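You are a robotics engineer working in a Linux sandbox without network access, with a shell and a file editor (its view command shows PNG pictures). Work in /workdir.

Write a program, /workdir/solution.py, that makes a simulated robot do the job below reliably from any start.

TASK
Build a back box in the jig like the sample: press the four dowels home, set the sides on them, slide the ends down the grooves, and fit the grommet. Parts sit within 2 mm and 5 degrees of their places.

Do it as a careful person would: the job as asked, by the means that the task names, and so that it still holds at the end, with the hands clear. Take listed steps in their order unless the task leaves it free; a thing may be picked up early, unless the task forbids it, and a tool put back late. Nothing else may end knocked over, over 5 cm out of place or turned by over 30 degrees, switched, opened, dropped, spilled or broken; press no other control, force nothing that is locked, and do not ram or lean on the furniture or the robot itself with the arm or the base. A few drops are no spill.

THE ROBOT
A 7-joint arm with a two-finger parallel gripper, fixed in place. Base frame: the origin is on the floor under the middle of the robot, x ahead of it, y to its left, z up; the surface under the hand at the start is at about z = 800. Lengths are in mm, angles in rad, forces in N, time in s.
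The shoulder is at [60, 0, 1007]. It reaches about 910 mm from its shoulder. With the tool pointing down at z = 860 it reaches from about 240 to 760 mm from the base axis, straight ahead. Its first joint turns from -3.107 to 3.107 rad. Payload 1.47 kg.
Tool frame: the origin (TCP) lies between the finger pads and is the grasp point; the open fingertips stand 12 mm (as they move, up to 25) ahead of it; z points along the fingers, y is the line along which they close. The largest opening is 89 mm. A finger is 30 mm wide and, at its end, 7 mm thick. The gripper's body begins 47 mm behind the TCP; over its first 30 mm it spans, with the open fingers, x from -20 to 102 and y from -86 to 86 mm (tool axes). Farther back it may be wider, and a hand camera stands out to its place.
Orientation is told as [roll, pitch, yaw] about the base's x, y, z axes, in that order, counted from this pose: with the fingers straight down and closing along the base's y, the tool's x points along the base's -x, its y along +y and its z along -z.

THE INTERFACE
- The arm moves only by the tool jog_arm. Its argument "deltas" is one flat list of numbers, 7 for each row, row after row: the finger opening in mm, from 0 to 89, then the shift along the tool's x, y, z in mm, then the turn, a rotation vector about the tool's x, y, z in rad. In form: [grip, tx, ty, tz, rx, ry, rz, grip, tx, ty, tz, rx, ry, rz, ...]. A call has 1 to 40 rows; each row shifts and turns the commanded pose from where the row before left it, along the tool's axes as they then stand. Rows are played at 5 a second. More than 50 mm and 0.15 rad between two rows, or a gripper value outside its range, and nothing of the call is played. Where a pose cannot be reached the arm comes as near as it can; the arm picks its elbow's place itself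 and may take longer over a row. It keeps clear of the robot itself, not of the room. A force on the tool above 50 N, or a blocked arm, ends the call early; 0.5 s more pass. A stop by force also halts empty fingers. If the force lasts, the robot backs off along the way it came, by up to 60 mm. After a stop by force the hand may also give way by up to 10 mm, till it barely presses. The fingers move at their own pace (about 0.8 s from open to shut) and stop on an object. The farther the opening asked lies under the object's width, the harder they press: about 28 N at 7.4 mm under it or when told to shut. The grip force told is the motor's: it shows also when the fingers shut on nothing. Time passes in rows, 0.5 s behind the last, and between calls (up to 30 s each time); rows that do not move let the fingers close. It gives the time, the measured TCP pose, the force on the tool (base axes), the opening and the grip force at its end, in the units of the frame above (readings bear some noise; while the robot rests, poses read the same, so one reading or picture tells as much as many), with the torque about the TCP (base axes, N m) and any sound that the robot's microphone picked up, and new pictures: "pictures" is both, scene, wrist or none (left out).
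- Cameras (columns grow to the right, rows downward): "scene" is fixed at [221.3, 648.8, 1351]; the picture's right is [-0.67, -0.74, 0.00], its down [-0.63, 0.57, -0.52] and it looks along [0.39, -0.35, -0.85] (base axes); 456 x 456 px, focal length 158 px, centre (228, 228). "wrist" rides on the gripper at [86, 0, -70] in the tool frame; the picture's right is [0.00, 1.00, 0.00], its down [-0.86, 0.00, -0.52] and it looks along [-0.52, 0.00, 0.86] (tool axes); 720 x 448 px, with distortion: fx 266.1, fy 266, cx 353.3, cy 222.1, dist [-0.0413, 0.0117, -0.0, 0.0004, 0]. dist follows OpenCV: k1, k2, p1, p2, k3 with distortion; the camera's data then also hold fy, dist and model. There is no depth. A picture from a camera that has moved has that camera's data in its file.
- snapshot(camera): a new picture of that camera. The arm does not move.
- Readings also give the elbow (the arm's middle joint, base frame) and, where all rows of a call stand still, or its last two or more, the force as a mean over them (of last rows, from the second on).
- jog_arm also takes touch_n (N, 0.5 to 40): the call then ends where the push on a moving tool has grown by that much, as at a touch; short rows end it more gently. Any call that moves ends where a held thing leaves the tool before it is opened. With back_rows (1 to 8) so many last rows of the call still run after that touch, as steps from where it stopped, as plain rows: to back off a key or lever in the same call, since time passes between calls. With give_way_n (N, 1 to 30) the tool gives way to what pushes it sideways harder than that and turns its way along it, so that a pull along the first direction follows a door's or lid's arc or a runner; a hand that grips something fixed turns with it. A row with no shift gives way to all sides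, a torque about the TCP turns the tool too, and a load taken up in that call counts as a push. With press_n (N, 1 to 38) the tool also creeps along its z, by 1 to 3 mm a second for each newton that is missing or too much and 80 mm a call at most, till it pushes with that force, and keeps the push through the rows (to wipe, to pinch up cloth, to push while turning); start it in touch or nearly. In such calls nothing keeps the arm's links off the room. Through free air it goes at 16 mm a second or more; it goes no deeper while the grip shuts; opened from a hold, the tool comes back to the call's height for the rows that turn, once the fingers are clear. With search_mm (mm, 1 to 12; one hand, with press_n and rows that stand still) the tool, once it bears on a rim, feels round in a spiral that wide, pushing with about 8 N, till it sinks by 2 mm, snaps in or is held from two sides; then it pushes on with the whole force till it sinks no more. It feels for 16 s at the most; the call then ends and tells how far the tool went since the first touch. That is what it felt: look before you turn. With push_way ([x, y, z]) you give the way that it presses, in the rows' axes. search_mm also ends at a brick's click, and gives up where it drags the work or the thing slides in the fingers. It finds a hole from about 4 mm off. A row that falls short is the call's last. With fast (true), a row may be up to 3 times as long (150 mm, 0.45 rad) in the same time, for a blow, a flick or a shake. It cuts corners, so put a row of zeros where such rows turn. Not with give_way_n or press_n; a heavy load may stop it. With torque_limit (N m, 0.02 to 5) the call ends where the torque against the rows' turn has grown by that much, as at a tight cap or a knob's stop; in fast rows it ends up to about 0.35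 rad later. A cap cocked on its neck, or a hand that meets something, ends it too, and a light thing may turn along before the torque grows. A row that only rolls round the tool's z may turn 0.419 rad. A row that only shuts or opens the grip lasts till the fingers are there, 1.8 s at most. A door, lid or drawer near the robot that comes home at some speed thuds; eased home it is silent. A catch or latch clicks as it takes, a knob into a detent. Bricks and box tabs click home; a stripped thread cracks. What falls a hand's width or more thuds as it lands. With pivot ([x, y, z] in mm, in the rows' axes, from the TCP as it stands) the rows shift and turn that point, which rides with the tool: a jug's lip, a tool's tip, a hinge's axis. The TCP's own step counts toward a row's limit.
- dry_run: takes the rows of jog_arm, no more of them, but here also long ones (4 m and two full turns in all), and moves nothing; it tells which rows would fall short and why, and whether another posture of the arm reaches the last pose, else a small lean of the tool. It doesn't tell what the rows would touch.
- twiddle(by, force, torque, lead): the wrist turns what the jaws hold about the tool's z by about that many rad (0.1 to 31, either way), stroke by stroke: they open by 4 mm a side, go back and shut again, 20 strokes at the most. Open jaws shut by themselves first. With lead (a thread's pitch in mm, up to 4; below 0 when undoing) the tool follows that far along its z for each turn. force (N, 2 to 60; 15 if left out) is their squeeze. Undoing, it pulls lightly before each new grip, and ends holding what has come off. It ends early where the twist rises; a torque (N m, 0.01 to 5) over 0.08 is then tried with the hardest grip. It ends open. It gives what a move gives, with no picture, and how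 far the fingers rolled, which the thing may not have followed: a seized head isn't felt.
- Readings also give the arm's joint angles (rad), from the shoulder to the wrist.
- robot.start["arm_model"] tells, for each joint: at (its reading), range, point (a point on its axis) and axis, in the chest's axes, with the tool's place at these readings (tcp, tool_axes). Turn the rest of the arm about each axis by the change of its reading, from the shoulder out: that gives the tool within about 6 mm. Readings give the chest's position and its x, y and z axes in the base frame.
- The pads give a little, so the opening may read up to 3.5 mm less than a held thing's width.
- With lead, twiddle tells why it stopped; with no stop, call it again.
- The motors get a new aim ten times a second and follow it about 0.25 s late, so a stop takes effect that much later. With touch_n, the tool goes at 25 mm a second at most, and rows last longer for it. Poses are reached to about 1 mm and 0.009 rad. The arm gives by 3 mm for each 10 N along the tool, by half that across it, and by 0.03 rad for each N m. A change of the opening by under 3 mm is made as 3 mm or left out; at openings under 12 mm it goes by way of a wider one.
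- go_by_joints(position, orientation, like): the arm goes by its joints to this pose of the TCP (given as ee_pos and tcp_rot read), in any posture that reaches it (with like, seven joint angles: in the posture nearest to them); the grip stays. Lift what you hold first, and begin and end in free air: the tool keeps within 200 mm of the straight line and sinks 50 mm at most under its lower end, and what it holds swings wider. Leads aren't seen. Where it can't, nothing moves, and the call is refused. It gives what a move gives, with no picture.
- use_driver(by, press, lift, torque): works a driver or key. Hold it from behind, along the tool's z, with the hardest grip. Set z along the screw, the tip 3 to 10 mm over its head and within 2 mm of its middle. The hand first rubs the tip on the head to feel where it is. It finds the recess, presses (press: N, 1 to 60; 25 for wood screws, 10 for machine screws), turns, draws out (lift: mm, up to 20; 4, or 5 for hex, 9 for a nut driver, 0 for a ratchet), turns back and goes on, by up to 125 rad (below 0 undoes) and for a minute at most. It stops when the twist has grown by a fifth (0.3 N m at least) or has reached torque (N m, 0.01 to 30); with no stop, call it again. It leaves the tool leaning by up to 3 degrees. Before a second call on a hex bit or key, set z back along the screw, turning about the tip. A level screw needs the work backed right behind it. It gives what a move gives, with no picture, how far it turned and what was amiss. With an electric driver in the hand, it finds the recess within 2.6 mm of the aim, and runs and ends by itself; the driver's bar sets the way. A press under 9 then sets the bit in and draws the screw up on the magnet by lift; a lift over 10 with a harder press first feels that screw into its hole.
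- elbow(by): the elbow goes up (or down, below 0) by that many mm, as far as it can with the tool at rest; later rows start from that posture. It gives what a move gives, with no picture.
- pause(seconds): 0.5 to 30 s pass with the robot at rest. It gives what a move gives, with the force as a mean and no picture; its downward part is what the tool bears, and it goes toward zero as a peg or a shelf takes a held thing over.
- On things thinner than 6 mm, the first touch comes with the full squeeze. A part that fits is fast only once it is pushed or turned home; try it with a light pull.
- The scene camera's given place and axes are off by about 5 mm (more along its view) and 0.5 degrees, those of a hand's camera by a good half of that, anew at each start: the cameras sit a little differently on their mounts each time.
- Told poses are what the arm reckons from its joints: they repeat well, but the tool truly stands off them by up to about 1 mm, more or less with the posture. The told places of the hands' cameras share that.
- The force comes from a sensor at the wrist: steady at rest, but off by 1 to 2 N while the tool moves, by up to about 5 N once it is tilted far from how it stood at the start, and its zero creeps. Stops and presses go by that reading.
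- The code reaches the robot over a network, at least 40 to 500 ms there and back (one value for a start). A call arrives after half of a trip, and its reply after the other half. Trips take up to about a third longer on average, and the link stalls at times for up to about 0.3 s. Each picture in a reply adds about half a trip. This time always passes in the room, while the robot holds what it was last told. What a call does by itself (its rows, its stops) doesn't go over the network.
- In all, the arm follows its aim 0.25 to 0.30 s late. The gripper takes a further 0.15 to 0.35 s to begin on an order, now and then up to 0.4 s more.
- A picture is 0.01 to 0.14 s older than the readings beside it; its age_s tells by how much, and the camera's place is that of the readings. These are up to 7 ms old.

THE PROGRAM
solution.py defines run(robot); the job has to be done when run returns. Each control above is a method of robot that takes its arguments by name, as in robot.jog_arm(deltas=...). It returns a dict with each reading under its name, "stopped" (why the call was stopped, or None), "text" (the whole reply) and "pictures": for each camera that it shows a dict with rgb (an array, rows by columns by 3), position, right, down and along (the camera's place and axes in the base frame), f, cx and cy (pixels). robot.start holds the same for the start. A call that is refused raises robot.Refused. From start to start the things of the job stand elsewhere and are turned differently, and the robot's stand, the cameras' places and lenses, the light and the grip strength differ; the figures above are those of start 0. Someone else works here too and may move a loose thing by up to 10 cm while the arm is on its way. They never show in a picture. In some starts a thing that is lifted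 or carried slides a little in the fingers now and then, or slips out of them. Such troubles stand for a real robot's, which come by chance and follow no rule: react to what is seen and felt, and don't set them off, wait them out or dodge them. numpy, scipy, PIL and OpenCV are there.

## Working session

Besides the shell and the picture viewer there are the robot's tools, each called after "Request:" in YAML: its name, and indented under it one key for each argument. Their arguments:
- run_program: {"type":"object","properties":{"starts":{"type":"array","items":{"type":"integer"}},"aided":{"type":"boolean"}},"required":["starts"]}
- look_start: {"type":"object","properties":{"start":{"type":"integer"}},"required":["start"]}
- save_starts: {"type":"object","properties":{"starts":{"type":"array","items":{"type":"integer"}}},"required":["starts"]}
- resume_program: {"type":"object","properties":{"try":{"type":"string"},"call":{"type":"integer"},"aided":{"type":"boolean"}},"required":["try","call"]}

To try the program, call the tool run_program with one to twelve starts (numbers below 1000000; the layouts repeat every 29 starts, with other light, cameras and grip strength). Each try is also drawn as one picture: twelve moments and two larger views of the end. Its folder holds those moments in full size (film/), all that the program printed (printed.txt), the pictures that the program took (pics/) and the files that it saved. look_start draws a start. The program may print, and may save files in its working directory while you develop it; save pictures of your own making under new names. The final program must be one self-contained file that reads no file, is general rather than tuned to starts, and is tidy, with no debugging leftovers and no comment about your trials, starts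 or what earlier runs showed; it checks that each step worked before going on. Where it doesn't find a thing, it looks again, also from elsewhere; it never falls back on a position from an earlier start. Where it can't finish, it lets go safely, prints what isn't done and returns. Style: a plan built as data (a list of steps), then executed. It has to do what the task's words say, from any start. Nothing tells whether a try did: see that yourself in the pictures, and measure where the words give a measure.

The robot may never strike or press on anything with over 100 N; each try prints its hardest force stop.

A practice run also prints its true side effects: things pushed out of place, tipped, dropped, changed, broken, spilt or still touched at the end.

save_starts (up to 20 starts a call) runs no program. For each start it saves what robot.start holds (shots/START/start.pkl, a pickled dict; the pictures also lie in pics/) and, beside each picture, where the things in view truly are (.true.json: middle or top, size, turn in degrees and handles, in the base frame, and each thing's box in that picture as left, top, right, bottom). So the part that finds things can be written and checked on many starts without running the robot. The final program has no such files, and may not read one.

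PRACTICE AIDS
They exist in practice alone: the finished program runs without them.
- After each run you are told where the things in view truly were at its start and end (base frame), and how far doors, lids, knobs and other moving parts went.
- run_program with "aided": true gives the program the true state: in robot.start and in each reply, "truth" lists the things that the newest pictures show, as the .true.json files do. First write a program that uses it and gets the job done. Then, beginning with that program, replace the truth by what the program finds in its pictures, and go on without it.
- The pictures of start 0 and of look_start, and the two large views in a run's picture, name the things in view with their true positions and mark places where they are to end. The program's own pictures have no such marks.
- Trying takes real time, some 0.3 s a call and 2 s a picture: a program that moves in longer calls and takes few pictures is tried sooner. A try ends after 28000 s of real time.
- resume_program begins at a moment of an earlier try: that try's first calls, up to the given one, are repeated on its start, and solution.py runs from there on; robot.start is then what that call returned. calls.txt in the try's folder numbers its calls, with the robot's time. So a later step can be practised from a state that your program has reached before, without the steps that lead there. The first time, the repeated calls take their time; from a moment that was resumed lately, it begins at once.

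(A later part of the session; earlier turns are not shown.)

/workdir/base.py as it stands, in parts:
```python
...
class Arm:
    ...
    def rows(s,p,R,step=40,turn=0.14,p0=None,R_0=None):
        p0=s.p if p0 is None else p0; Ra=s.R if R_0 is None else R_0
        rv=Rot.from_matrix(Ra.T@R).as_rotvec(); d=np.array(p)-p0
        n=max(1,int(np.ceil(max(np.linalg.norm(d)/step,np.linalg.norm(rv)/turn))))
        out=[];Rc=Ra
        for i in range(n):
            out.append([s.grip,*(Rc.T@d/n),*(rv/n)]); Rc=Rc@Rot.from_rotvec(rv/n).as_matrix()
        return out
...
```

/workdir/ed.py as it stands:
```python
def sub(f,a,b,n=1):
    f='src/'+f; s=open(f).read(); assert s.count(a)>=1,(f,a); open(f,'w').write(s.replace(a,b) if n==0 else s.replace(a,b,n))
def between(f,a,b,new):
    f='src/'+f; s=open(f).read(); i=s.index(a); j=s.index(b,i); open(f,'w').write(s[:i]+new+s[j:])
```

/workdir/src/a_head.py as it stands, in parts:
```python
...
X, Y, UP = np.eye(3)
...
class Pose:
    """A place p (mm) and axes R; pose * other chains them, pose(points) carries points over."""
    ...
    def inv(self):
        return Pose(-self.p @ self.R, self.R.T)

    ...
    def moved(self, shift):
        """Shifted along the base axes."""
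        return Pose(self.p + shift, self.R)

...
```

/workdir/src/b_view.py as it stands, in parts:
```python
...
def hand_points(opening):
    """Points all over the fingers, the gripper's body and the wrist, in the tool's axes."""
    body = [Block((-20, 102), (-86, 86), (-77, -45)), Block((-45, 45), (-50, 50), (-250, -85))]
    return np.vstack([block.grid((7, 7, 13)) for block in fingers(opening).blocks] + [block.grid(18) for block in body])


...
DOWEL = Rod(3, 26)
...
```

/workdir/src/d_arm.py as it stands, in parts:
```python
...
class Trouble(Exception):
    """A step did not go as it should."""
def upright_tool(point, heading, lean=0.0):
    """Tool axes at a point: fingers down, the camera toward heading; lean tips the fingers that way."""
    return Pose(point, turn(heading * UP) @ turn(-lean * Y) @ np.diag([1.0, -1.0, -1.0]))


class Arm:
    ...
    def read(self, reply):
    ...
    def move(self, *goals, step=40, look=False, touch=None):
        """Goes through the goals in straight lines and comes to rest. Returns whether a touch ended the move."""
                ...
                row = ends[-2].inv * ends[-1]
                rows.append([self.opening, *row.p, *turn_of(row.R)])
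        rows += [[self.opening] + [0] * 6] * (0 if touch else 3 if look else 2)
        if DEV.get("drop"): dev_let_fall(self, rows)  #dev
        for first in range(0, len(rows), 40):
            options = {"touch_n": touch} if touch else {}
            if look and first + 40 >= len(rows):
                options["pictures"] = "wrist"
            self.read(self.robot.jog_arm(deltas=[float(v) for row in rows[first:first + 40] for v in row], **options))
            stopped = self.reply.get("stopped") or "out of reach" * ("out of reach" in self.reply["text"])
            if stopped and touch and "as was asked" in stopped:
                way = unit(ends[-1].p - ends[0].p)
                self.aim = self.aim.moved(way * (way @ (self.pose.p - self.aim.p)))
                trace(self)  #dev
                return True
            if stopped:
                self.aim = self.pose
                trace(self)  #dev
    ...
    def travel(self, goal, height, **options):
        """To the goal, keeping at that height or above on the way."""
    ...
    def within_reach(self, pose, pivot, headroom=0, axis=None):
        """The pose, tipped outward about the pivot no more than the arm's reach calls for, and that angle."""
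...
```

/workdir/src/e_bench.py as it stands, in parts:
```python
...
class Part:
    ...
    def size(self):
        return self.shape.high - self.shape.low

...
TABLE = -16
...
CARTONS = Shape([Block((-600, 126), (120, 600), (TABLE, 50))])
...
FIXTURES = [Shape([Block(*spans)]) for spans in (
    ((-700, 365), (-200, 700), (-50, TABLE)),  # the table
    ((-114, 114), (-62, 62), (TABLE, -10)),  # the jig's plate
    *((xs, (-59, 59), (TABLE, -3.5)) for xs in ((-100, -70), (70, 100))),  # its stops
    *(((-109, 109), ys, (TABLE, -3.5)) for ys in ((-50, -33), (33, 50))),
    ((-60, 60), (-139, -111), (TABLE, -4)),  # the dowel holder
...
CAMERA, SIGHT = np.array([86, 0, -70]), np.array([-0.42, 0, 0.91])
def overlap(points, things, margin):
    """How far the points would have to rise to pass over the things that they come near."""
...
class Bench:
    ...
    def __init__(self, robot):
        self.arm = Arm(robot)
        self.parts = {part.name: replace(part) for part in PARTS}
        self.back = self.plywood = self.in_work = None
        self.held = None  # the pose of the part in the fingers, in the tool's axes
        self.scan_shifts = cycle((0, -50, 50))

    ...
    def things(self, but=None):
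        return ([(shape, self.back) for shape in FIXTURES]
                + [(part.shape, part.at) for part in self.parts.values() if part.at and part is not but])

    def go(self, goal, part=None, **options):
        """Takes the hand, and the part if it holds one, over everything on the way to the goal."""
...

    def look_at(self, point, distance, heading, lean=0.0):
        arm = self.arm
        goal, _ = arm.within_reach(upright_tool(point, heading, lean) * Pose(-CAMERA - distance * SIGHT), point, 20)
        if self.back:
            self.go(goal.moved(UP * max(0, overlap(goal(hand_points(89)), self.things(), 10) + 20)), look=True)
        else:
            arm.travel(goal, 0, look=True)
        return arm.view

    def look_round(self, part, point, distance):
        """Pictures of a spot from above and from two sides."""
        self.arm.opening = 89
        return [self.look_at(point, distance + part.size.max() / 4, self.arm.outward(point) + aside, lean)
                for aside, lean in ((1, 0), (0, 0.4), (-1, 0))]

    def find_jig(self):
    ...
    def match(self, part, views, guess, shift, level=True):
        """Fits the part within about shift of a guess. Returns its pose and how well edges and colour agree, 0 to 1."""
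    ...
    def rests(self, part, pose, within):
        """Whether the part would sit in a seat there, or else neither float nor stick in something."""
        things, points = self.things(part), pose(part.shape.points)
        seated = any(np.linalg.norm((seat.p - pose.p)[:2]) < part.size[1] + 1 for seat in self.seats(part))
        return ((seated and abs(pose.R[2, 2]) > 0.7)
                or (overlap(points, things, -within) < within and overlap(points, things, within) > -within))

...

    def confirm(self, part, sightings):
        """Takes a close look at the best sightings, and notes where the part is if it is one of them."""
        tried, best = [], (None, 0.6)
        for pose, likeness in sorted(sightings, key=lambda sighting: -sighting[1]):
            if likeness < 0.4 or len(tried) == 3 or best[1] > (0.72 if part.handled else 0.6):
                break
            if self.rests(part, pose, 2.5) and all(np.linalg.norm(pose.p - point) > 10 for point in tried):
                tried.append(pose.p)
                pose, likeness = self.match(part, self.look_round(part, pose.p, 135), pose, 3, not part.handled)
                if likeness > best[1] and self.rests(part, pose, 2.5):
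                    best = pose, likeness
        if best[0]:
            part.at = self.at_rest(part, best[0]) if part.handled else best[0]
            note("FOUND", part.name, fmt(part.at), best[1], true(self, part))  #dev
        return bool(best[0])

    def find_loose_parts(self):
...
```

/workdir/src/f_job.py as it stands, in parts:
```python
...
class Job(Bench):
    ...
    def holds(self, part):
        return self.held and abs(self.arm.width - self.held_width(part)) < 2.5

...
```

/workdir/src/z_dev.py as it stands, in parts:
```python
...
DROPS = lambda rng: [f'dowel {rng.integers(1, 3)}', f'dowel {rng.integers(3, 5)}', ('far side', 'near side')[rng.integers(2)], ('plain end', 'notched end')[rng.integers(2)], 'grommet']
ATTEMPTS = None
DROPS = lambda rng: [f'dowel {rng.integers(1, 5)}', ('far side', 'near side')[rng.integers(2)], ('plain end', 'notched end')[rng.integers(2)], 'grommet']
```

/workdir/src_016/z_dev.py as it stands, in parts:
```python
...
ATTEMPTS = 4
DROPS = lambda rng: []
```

View /workdir/v/moved.png

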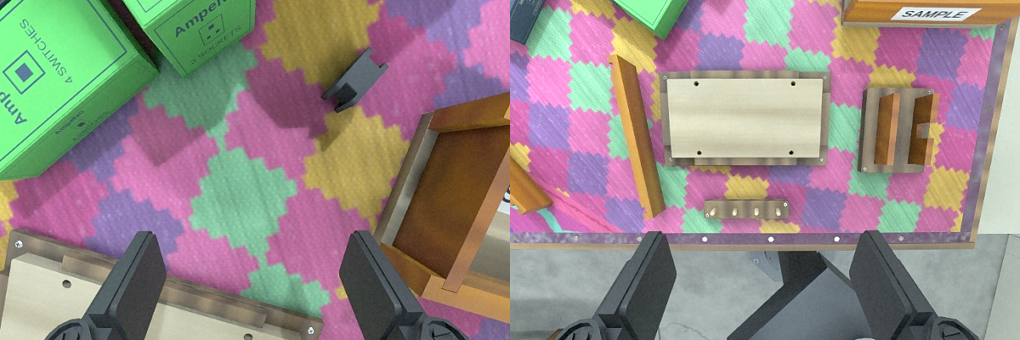

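```bash
cd /workdir && cat > e1.py <<'E'
from ed import *
between('e_bench.py','    def confirm(','        if best[0]:','''    def confirm(self, part, sightings):
        """Takes a close look at the best sightings, and notes where the part is if it is one of them."""
        best = None, 0.58
        for _ in range(4):
            sightings = [(pose, likeness) for pose, likeness in sightings if likeness > 0.4 and self.rests(part, pose, 2.5)]
            if not sightings or best[1] > (0.72 if part.shape is DOWEL else 0.62):
                break
            seen, _ = max(sightings, key=lambda sighting: sighting[1])
            views = self.look_round(part, seen.p, 135)
            pose, likeness = self.match(part, views, seen, 3, not part.handled)
            sightings = [sighting for sighting in sightings if np.linalg.norm(sighting[0].p - seen.p) > 10]
            if likeness > best[1] and self.rests(part, pose, 2.5):
                best = pose, likeness
            elif not best[0]:  # it may have been moved meanwhile
                sightings += self.sightings(part, views, [(views[1], seen.p)], 110 + part.size.max() / 2)
''')
sub('e_bench.py','''                sightings += self.sightings(part, views, [(views[1], seen.p)], 110 + part.size.max() / 2)
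''','''                nearby = self.sightings(part, views, [(views[1], seen.p)], 110 + part.size.max() / 2)
                sightings += [sighting for sighting in nearby if sighting[1] > 0.6]
''')
sub('e_bench.py','cycle((0, -50, 50))','cycle((0, 70, -40))')
between('e_bench.py','    def look_at(','    def look_round','''    def look_at(self, point, distance, heading, lean=0.0):
        arm = self.arm
        lean = np.clip((np.linalg.norm((point - arm.shoulder)[:2]) - 330) / 400, 0, lean)
        goal, _ = arm.within_reach(upright_tool(point, heading, lean) * Pose(-CAMERA - distance * SIGHT), point, 20)
        try:
            if self.back:
                low = overlap(goal(hand_points(89)), self.things() + [(CARTONS, self.back)], 10) + 20
                self.go(goal.moved(UP * max(0, low)), look=True)
            else:
                arm.travel(goal, 0, look=True)
        except Trouble:  # a picture from as near as the arm gets will do
            arm.move(look=True)
        return arm.view

''')
sub('e_bench.py','((-700, 365), (-200, 700), (-50, TABLE))','((-700, 360), (-190, 700), (-50, TABLE))')
sub('e_bench.py','''        seated = any(''','''        if not FIXTURES[0].holds(np.r_[self.back.inv(pose.p)[:2], TABLE - 1]):
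            return False
        seated = any(''')
sub('d_arm.py','''            self.read(self.robot.jog_arm(deltas=[float(v) for row in rows[first:first + 40] for v in row], **options))
''','''            try:
                self.read(self.robot.jog_arm(deltas=np.ravel(rows[first:first + 40]).astype(float).tolist(), **options))
            except self.robot.Refused as refusal:
                raise Trouble(str(refusal)) from refusal
''')
sub('z_dev.py',"ATTEMPTS = None\n","ATTEMPTS = None\nSTRESS")
open('src/z_dev.py','a').write('DROPS = lambda rng: []\n')
E
python3 e1.py; sh build.sh; tail -3 src/z_dev.py | cut -c1-80; rm -rf runs/00* runs/01[0-5]_*; df -h /workdir | tail -1
```

```text
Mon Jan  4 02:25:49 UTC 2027
ATTEMPTS = None
STRESSDROPS = lambda rng: [f'dowel {rng.integers(1, 5)}', ('far side', 'near sid
DROPS = lambda rng: []
/dev/vda        252G  4.2G   77G   6% /
```

Request:
run_program:
  starts: [38,62,63,65,66,71,73,75,76,77,81,82]
  aided: true

```text
start 38: the program ran to its end; ended at 621 s after 296 calls; force stops 0; side effects: none; picture: runs/021_start38/film.png
truly, at the start (base frame, mm): grooved side middle [135.0, 581.0, 821.0], turned 51.0 degrees; grooved side middle [-21.0, 731.0, 821.0], turned 80.0 degrees; plain end middle [364.0, 356.0, 825.0], turned -47.0 degrees; notched end middle [396.0, 321.0, 825.0], turned -47.0 degrees; cable grommet middle [384.0, 583.0, 813.0], turned -67.0 degrees; wooden dowel middle [129.0, 446.0, 817.0], turned -47.0 degrees; wooden dowel middle [150.0, 424.0, 817.0], turned -47.0 degrees; wooden dowel middle [170.0, 402.0, 817.0], turned -47.0 degrees; wooden dowel middle [190.0, 380.0, 817.0], turned -47.0 degrees; plywood back middle [251.0, 498.0, 811.0], turned -47.0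 degrees; four-switch carton middle [304.0, 680.0, 815.0], turned 97.0 degrees; sample box middle [529.0, 450.0, 826.0], turned -47.0 degrees
truly, at the end (base frame, mm): grooved side middle [283.0, 528.0, 837.0], turned 133.0 degrees; grooved side middle [219.0, 468.0, 837.0], turned -47.0 degrees; plain end middle [191.0, 562.0, 837.0], turned -47.0 degrees; notched end middle [311.0, 433.0, 837.0], turned -47.0 degrees; cable grommet middle [311.0, 433.0, 844.0], turned -47.0 degrees; plywood back middle [251.0, 498.0, 811.0], turned -47.0 degrees; four-switch carton middle [304.0, 680.0, 815.0], turned 97.0 degrees; two-socket carton middle [297.0, 739.0, 815.0], turned 97.0 degrees; three-socket carton middle [396.0, 686.0, 829.0], turned -85.0 degrees; sample box middle [529.0, 450.0, 826.0], turned -47.0 degrees; two-socket carton middle [174.0, 816.0, 815.0], turned -83.0 degrees; two-socket carton middle [290.0, 798.0, 815.0], turned -83.0 degrees
truly, parts that move: shipping carton lid turns from 0 (shut) to 170 (open) degrees: -0 at the start, -0 to -0 on the way, -0 at the end

start 62: the program ran to its end; ended at 658 s after 277 calls; force stops 0; side effects: none; picture: runs/021_start62/film.png
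truly, at the start (base frame, mm): grooved side middle [172.0, 619.0, 821.0], turned 106.0 degrees; grooved side middle [241.0, 708.0, 821.0], turned 124.0 degrees; plain end middle [596.0, 368.0, 825.0], turned -41.0 degrees; notched end middle [633.0, 336.0, 825.0], turned -41.0 degrees; cable grommet middle [477.0, 345.0, 813.0], turned 27.0 degrees; wooden dowel middle [354.0, 434.0, 817.0], turned -41.0 degrees; wooden dowel middle [377.0, 414.0, 817.0], turned -41.0 degrees; wooden dowel middle [399.0, 395.0, 817.0], turned -41.0 degrees; wooden dowel middle [422.0, 375.0, 817.0], turned -41.0 degrees; plywood back middle [470.0, 499.0, 811.0], turned -41.0 degrees
truly, at the end (base frame, mm): grooved side middle [441.0, 465.0, 837.0], turned -41.0 degrees; grooved side middle [499.0, 532.0, 837.0], turned 139.0 degrees; plain end middle [404.0, 556.0, 837.0], turned -41.0 degrees; notched end middle [536.0, 440.0, 837.0], turned -41.0 degrees; cable grommet middle [536.0, 440.0, 844.0], turned -41.0 degrees; plywood back middle [470.0, 499.0, 811.0], turned -41.0 degrees; four-switch carton middle [504.0, 685.0, 815.0], turned 103.0 degrees; two-socket carton middle [491.0, 743.0, 815.0], turned 102.0 degrees; three-socket carton middle [595.0, 700.0, 829.0], turned -79.0 degrees; sample box middle [751.0, 478.0, 826.0], turned -41.0 degrees; two-socket carton middle [361.0, 806.0, 815.0], turned -77.0 degrees; two-socket carton middle [478.0, 800.0, 815.0], turned -77.0 degrees
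truly, parts that move: shipping carton lid turns from 0 (shut) to 170 (open) degrees: -0 at the start, -0 to -0 on the way, -0 at the end

start 63: the program ran to its end; ended at 592 s after 274 calls; force stops 0; side effects: none; picture: runs/021_start63/film.png
truly, at the start (base frame, mm): grooved side middle [320.0, 407.0, 821.0], turned -50.0 degrees; grooved side middle [305.0, 632.0, 821.0], turned 56.0 degrees; plain end middle [557.0, 396.0, 825.0], turned -46.0 degrees; notched end middle [590.0, 362.0, 825.0], turned -46.0 degrees; cable grommet middle [469.0, 388.0, 813.0], turned 102.0 degrees; wooden dowel middle [321.0, 484.0, 817.0], turned -46.0 degrees; wooden dowel middle [342.0, 463.0, 817.0], turned -46.0 degrees; wooden dowel middle [363.0, 441.0, 817.0], turned -46.0 degrees; wooden dowel middle [383.0, 419.0, 817.0], turned -46.0 degrees
truly, at the end (base frame, mm): grooved side middle [411.0, 507.0, 837.0], turned -46.0 degrees; grooved side middle [475.0, 568.0, 837.0], turned 134.0 degrees; plain end middle [382.0, 601.0, 837.0], turned -47.0 degrees; notched end middle [504.0, 474.0, 837.0], turned -46.0 degrees; cable grommet middle [504.0, 475.0, 844.0], turned 134.0 degrees; plywood back middle [443.0, 538.0, 811.0], turned -46.0 degrees; four-switch carton middle [494.0, 720.0, 815.0], turned 98.0 degrees; two-socket carton middle [486.0, 779.0, 815.0], turned 97.0 degrees; three-socket carton middle [586.0, 727.0, 829.0], turned -84.0 degrees; sample box middle [721.0, 492.0, 826.0], turned -46.0 degrees; two-socket carton middle [362.0, 854.0, 815.0], turned -82.0 degrees; two-socket carton middle [479.0, 838.0, 815.0], turned -82.0 degrees
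truly, parts that move: shipping carton lid turns from 0 (shut) to 170 (open) degrees: -0 at the start, -0 to -0 on the way, -0 at the end

start 65: the program ran to its end; ended at 708 s after 278 calls; force stops 0; side effects: none; picture: runs/021_start65/film.png
truly, at the start (base frame, mm): grooved side middle [336.0, 632.0, 821.0], turned 13.0 degrees; grooved side middle [196.0, 732.0, 821.0], turned 92.0 degrees; plain end middle [553.0, 356.0, 825.0], turned -52.0 degrees; notched end middle [583.0, 318.0, 825.0], turned -52.0 degrees; cable grommet middle [525.0, 211.0, 813.0], turned -65.0 degrees; wooden dowel middle [364.0, 418.0, 817.0], turned -52.0 degrees; wooden dowel middle [382.0, 395.0, 817.0], turned -52.0 degrees
truly, at the end (base frame, mm): grooved side middle [487.0, 535.0, 837.0], turned 128.0 degrees; grooved side middle [418.0, 480.0, 837.0], turned -52.0 degrees; plain end middle [398.0, 576.0, 837.0], turned -52.0 degrees; notched end middle [506.0, 438.0, 837.0], turned -52.0 degrees; cable grommet middle [506.0, 438.0, 844.0], turned -52.0 degrees; plywood back middle [453.0, 507.0, 811.0], turned -52.0 degrees; four-switch carton middle [520.0, 685.0, 815.0], turned 92.0 degrees; two-socket carton middle [518.0, 744.0, 815.0], turned 92.0 degrees; three-socket carton middle [613.0, 682.0, 829.0], turned -90.0 degrees; sample box middle [726.0, 436.0, 826.0], turned -52.0 degrees; two-socket carton middle [401.0, 830.0, 815.0], turned -88.0 degrees; two-socket carton middle [516.0, 803.0, 815.0], turned -88.0 degrees
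truly, parts that move: shipping carton lid turns from 0 (shut) to 170 (open) degrees: -0 at the start, -0 to -0 on the way, -0 at the end

start 66: the program ran to its end; ended at 633 s after 289 calls; force stops 0; side effects: none; picture: runs/021_start66/film.png
truly, at the start (base frame, mm): grooved side middle [290.0, 632.0, 821.0], turned -118.0 degrees; grooved side middle [362.0, 550.0, 821.0], turned -146.0 degrees; plain end middle [655.0, 321.0, 825.0], turned -45.0 degrees; notched end middle [690.0, 288.0, 825.0], turned -45.0 degrees; cable grommet middle [665.0, 469.0, 813.0], turned 50.0 degrees; wooden dowel middle [417.0, 402.0, 817.0], turned -45.0 degrees; wooden dowel middle [439.0, 381.0, 817.0], turned -45.0 degrees; wooden dowel middle [460.0, 360.0, 817.0], turned -45.0 degrees; wooden dowel middle [481.0, 339.0, 817.0], turned -45.0 degrees
truly, at the end (base frame, mm): grooved side middle [506.0, 428.0, 837.0], turned -45.0 degrees; grooved side middle [568.0, 491.0, 837.0], turned 135.0 degrees; plain end middle [474.0, 521.0, 837.0], turned -45.0 degrees; notched end middle [599.0, 397.0, 837.0], turned -45.0 degrees; cable grommet middle [599.0, 397.0, 844.0], turned 135.0 degrees; plywood back middle [537.0, 459.0, 811.0], turned -45.0 degrees; four-switch carton middle [582.0, 643.0, 815.0], turned 99.0 degrees; two-socket carton middle [573.0, 702.0, 815.0], turned 99.0 degrees; three-socket carton middle [675.0, 652.0, 829.0], turned -83.0 degrees; sample box middle [817.0, 422.0, 826.0], turned -45.0 degrees; two-socket carton middle [447.0, 773.0, 815.0], turned -81.0 degrees; two-socket carton middle [564.0, 760.0, 815.0], turned -80.0 degrees
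truly, parts that move: shipping carton lid turns from 0 (shut) to 170 (open) degrees: -0 at the start, -0 to -0 on the way, -0 at the end

start 71: the program ran to its end; ended at 642 s after 286 calls; force stops 0; side effects: none; picture: runs/021_start71/film.png
truly, at the start (base frame, mm): grooved side middle [228.0, 585.0, 821.0], turned 46.0 degrees; grooved side middle [163.0, 650.0, 821.0], turned -132.0 degrees; plain end middle [546.0, 382.0, 825.0], turned -39.0 degrees; notched end middle [583.0, 352.0, 825.0], turned -39.0 degrees; cable grommet middle [427.0, 340.0, 813.0], turned -58.0 degrees; wooden dowel middle [301.0, 438.0, 817.0], turned -39.0 degrees; wooden dowel middle [324.0, 419.0, 817.0], turned -39.0 degrees; wooden dowel middle [348.0, 400.0, 817.0], turned -39.0 degrees; wooden dowel middle [371.0, 381.0, 817.0], turned -39.0 degrees
truly, at the end (base frame, mm): grooved side middle [442.0, 541.0, 837.0], turned 141.0 degrees; grooved side middle [386.0, 472.0, 837.0], turned -39.0 degrees; plain end middle [345.0, 562.0, 837.0], turned -39.0 degrees; notched end middle [482.0, 451.0, 837.0], turned -39.0 degrees; cable grommet middle [482.0, 451.0, 844.0], turned -39.0 degrees; plywood back middle [414.0, 507.0, 811.0], turned -39.0 degrees; four-switch carton middle [441.0, 695.0, 815.0], turned 105.0 degrees; two-socket carton middle [425.0, 751.0, 815.0], turned 105.0 degrees; three-socket carton middle [531.0, 713.0, 829.0], turned -77.0 degrees; sample box middle [696.0, 498.0, 826.0], turned -39.0 degrees; two-socket carton middle [293.0, 810.0, 815.0], turned -75.0 degrees; two-socket carton middle [410.0, 809.0, 815.0], turned -75.0 degrees

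start 73: the program ran to its end; ended at 614 s after 274 calls; force stops 0; side effects: none; picture: runs/021_start73/film.png
truly, at the start (base frame, mm): grooved side middle [215.0, 767.0, 821.0], turned 149.0 degrees; grooved side middle [185.0, 603.0, 821.0], turned 168.0 degrees; plain end middle [531.0, 374.0, 825.0], turned -45.0 degrees; notched end middle [565.0, 340.0, 825.0], turned -45.0 degrees; cable grommet middle [639.0, 328.0, 813.0], turned 138.0 degrees; wooden dowel middle [294.0, 458.0, 817.0], turned -45.0 degrees; wooden dowel middle [315.0, 436.0, 817.0], turned -45.0 degrees; wooden dowel middle [336.0, 415.0, 817.0], turned -45.0 degrees; wooden dowel middle [357.0, 394.0, 817.0], turned -45.0 degrees
truly, at the end (base frame, mm): grooved side middle [384.0, 482.0, 837.0], turned -46.0 degrees; grooved side middle [447.0, 544.0, 837.0], turned 135.0 degrees; plain end middle [353.0, 576.0, 837.0], turned -46.0 degrees; notched end middle [477.0, 450.0, 837.0], turned -45.0 degrees; cable grommet middle [477.0, 450.0, 844.0], turned 135.0 degrees; plywood back middle [415.0, 513.0, 811.0], turned -45.0 degrees; four-switch carton middle [462.0, 697.0, 815.0], turned 99.0 degrees; two-socket carton middle [453.0, 755.0, 815.0], turned 98.0 degrees; three-socket carton middle [555.0, 705.0, 829.0], turned -83.0 degrees; sample box middle [694.0, 472.0, 826.0], turned -45.0 degrees; two-socket carton middle [329.0, 829.0, 815.0], turned -81.0 degrees; two-socket carton middle [445.0, 814.0, 815.0], turned -81.0 degrees
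truly, parts that move: shipping carton lid turns from 0 (shut) to 170 (open) degrees: -0 at the start, -0 to -0 on the way, -0 at the end

start 75: the program ran to its end; ended at 709 s after 292 calls; force stops 0; side effects: none; picture: runs/021_start75/film.png
truly, at the start (base frame, mm): grooved side middle [303.0, 695.0, 821.0], turned 42.0 degrees; grooved side middle [201.0, 673.0, 821.0], turned 37.0 degrees; plain end middle [564.0, 423.0, 825.0], turned -41.0 degrees; notched end middle [600.0, 391.0, 825.0], turned -41.0 degrees; cable grommet middle [446.0, 348.0, 813.0], turned 169.0 degrees; wooden dowel middle [322.0, 490.0, 817.0], turned -41.0 degrees; wooden dowel middle [344.0, 470.0, 817.0], turned -41.0 degrees; wooden dowel middle [367.0, 450.0, 817.0], turned -41.0 degrees; wooden dowel middle [389.0, 430.0, 817.0], turned -41.0 degrees
truly, at the end (base frame, mm): grooved side middle [467.0, 587.0, 837.0], turned 139.0 degrees; grooved side middle [409.0, 521.0, 837.0], turned -42.0 degrees; plain end middle [372.0, 612.0, 837.0], turned -42.0 degrees; notched end middle [503.0, 495.0, 837.0], turned -41.0 degrees; cable grommet middle [503.0, 495.0, 844.0], turned 139.0 degrees; plywood back middle [438.0, 554.0, 811.0], turned -41.0 degrees; four-switch carton middle [473.0, 740.0, 815.0], turned 103.0 degrees; two-socket carton middle [460.0, 798.0, 815.0], turned 102.0 degrees; three-socket carton middle [564.0, 755.0, 829.0], turned -79.0 degrees; sample box middle [719.0, 533.0, 826.0], turned -41.0 degrees; two-socket carton middle [330.0, 862.0, 815.0], turned -77.0 degrees; two-socket carton middle [448.0, 856.0, 815.0], turned -77.0 degrees
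truly, parts that move: shipping carton lid turns from 0 (shut) to 170 (open) degrees: -0 at the start, -0 to -0 on the way, -0 at the end

start 76: the program ran to its end; ended at 670 s after 289 calls; force stops 1, the hardest at 50 N; side effects: none; picture: runs/021_start76/film.png
truly, at the start (base frame, mm): grooved side middle [388.0, 452.0, 821.0], turned 47.0 degrees; grooved side middle [308.0, 621.0, 821.0], turned 152.0 degrees; plain end middle [626.0, 221.0, 825.0], turned -52.0 degrees; notched end middle [656.0, 183.0, 825.0], turned -52.0 degrees; cable grommet middle [532.0, 212.0, 813.0], turned -146.0 degrees; wooden dowel middle [400.0, 329.0, 817.0], turned -52.0 degrees; wooden dowel middle [418.0, 306.0, 817.0], turned -52.0 degrees; wooden dowel middle [437.0, 282.0, 817.0], turned -52.0 degrees; wooden dowel middle [456.0, 259.0, 817.0], turned -52.0 degrees
truly, at the end (base frame, mm): grooved side middle [560.0, 398.0, 837.0], turned 129.0 degrees; grooved side middle [491.0, 344.0, 837.0], turned -52.0 degrees; plain end middle [470.0, 440.0, 837.0], turned -52.0 degrees; notched end middle [580.0, 302.0, 837.0], turned -52.0 degrees; cable grommet middle [580.0, 302.0, 844.0], turned -51.0 degrees; plywood back middle [526.0, 371.0, 811.0], turned -52.0 degrees; four-switch carton middle [593.0, 549.0, 815.0], turned 93.0 degrees; two-socket carton middle [590.0, 608.0, 815.0], turned 92.0 degrees; three-socket carton middle [685.0, 547.0, 829.0], turned -90.0 degrees; sample box middle [799.0, 301.0, 826.0], turned -52.0 degrees; two-socket carton middle [473.0, 694.0, 815.0], turned -87.0 degrees; two-socket carton middle [588.0, 667.0, 815.0], turned -87.0 degrees
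truly, parts that move: shipping carton lid turns from 0 (shut) to 170 (open) degrees: -0 at the start, -0 to -0 on the way, -0 at the end

start 77: the program ran to its end; ended at 633 s after 289 calls; force stops 0; side effects: none; picture: runs/021_start77/film.png
truly, at the start (base frame, mm): grooved side middle [304.0, 648.0, 821.0], turned 42.0 degrees; grooved side middle [251.0, 703.0, 821.0], turned -129.0 degrees; plain end middle [543.0, 407.0, 825.0], turned -47.0 degrees; notched end middle [576.0, 372.0, 825.0], turned -47.0 degrees; cable grommet middle [571.0, 241.0, 813.0], turned -108.0 degrees; wooden dowel middle [349.0, 453.0, 817.0], turned -47.0 degrees; wooden dowel middle [370.0, 431.0, 817.0], turned -47.0 degrees
truly, at the end (base frame, mm): grooved side middle [462.0, 580.0, 837.0], turned 133.0 degrees; grooved side middle [397.0, 519.0, 837.0], turned -47.0 degrees; plain end middle [369.0, 613.0, 837.0], turned -47.0 degrees; notched end middle [490.0, 485.0, 837.0], turned -47.0 degrees; cable grommet middle [489.0, 485.0, 844.0], turned -47.0 degrees; plywood back middle [430.0, 549.0, 811.0], turned -47.0 degrees; four-switch carton middle [482.0, 732.0, 815.0], turned 97.0 degrees; two-socket carton middle [474.0, 790.0, 815.0], turned 97.0 degrees; three-socket carton middle [574.0, 738.0, 829.0], turned -85.0 degrees; sample box middle [708.0, 502.0, 826.0], turned -47.0 degrees; two-socket carton middle [351.0, 867.0, 815.0], turned -83.0 degrees; two-socket carton middle [468.0, 849.0, 815.0], turned -83.0 degrees
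truly, parts that move: shipping carton lid turns from 0 (shut) to 170 (open) degrees: -0 at the start, -0 to -0 on the way, -0 at the end

start 81: the program ran to its end; ended at 626 s after 282 calls; force stops 0; side effects: none; picture: runs/021_start81/film.png
truly, at the start (base frame, mm): grooved side middle [118.0, 614.0, 821.0], turned -140.0 degrees; grooved side middle [-9.0, 746.0, 821.0], turned -44.0 degrees; plain end middle [363.0, 372.0, 825.0], turned -45.0 degrees; notched end middle [397.0, 338.0, 825.0], turned -45.0 degrees; cable grommet middle [472.0, 397.0, 813.0], turned -53.0 degrees; wooden dowel middle [125.0, 454.0, 817.0], turned -45.0 degrees; wooden dowel middle [147.0, 433.0, 817.0], turned -45.0 degrees; wooden dowel middle [168.0, 411.0, 817.0], turned -45.0 degrees; wooden dowel middle [189.0, 390.0, 817.0], turned -45.0 degrees
truly, at the end (base frame, mm): grooved side middle [277.0, 541.0, 837.0], turned 135.0 degrees; grooved side middle [214.0, 479.0, 837.0], turned -45.0 degrees; plain end middle [183.0, 572.0, 837.0], turned -45.0 degrees; notched end middle [308.0, 448.0, 837.0], turned -45.0 degrees; cable grommet middle [308.0, 448.0, 844.0], turned -45.0 degrees; plywood back middle [245.0, 510.0, 811.0], turned -45.0 degrees; four-switch carton middle [291.0, 695.0, 815.0], turned 99.0 degrees; two-socket carton middle [282.0, 753.0, 815.0], turned 99.0 degrees; three-socket carton middle [383.0, 703.0, 829.0], turned -83.0 degrees; sample box middle [525.0, 472.0, 826.0], turned -45.0 degrees; two-socket carton middle [156.0, 825.0, 815.0], turned -81.0 degrees; two-socket carton middle [273.0, 811.0, 815.0], turned -81.0 degrees
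truly, parts that move: shipping carton lid turns from 0 (shut) to 170 (open) degrees: -0 at the start, -0 to -0 on the way, -0 at the end

start 82: the program ran to its end; ended at 886 s after 363 calls; force stops 1, the hardest at 50 N; side effects: none; picture: runs/021_start82/film.png
truly, at the start (base frame, mm): grooved side middle [395.0, 201.0, 821.0], turned 61.0 degrees; grooved side middle [297.0, 344.0, 821.0], turned -45.0 degrees; plain end middle [658.0, -32.0, 825.0], turned -43.0 degrees; notched end middle [693.0, -65.0, 825.0], turned -43.0 degrees; cable grommet middle [683.0, 93.0, 813.0], turned 53.0 degrees; wooden dowel middle [417.0, 41.0, 817.0], turned -43.0 degrees; wooden dowel middle [439.0, 20.0, 817.0], turned -43.0 degrees; wooden dowel middle [461.0, 0.0, 817.0], turned -43.0 degrees; wooden dowel middle [483.0, -21.0, 817.0], turned -43.0 degrees; plywood back middle [535.0, 102.0, 811.0], turned -43.0 degrees
truly, at the end (base frame, mm): grooved side middle [565.0, 134.0, 837.0], turned 137.0 degrees; grooved side middle [505.0, 69.0, 837.0], turned -43.0 degrees; plain end middle [471.0, 161.0, 837.0], turned -43.0 degrees; notched end middle [599.0, 41.0, 837.0], turned -43.0 degrees; cable grommet middle [599.0, 41.0, 844.0], turned 137.0 degrees; plywood back middle [535.0, 101.0, 811.0], turned -43.0 degrees; four-switch carton middle [575.0, 287.0, 815.0], turned 101.0 degrees; two-socket carton middle [563.0, 345.0, 815.0], turned 101.0 degrees; sample box middle [816.0, 73.0, 826.0], turned -43.0 degrees; two-socket carton middle [435.0, 412.0, 815.0], turned -79.0 degrees; two-socket carton middle [552.0, 403.0, 815.0], turned -79.0 degrees
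truly, parts that move: shipping carton lid turns from 0 (shut) to 170 (open) degrees: -0 at the start, -0 to -0 on the way, -0 at the end
```

```bash
cd /workdir && ls && cat build.sh && wc -l src/* && python3 rec.py '021_*' '.' | head -150
```

```text
base.py
base2.py
base3.py
build.sh
cal0.py
dev.py
dump.py
e1.py
e2.py
ed.py
ex1.py
ex2.py
ex3.py
ex4.py
ex5.py
exp_tail.py
fitk.py
he1.npy
inhand.py
kin.py
lay.py
mkexp.py
mont.py
off.py
pics
presses.py
rec.py
runs
sh.sh
shots
snaps.py
solution.py
src
src_015
src_016
src_017
src_018
src_old
st1.py
start0
t.py
t1.py
t10.py
t11.py
t12.py
t2.py
t3.py
t4.py
t5.py
t6.py
t7.py
t8.py
t9.py
v
vis0.py
zoom.py
cat src/[a-z]_*.py > solution.py && python3 -c "import solution" && date
   88 src/a_head.py
  321 src/b_view.py
  184 src/c_find.py
  209 src/d_arm.py
  288 src/e_bench.py
  425 src/f_job.py
   35 src/y_run.py
   53 src/z_dev.py
 1603 total

75 near side: 187:!stopped in row 4:  195:F(-254,-72,5 r-0 p0 y74)0.75 e1 t0 g0.1
82 dowel 4: 142:!stopped in row 8:  150:F(10,-120,-1 r-27 p90 y0)0.89 e1 t90 g0.1 spot(120,-135 y0) 169:F(120,-135,-13 r75 p90 y0)0.76 e1 t90 g0.0 spot(120,-135 y165) 177:!stopped in row 5:  187:F(126,-147,-13 r75 p90 y0)0.83 e1 t90 g0.0 spot(160,-135 y180) 205:F(161,-134,-3 r1 p0 y90)0.89 e1 t180 g0.1
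```

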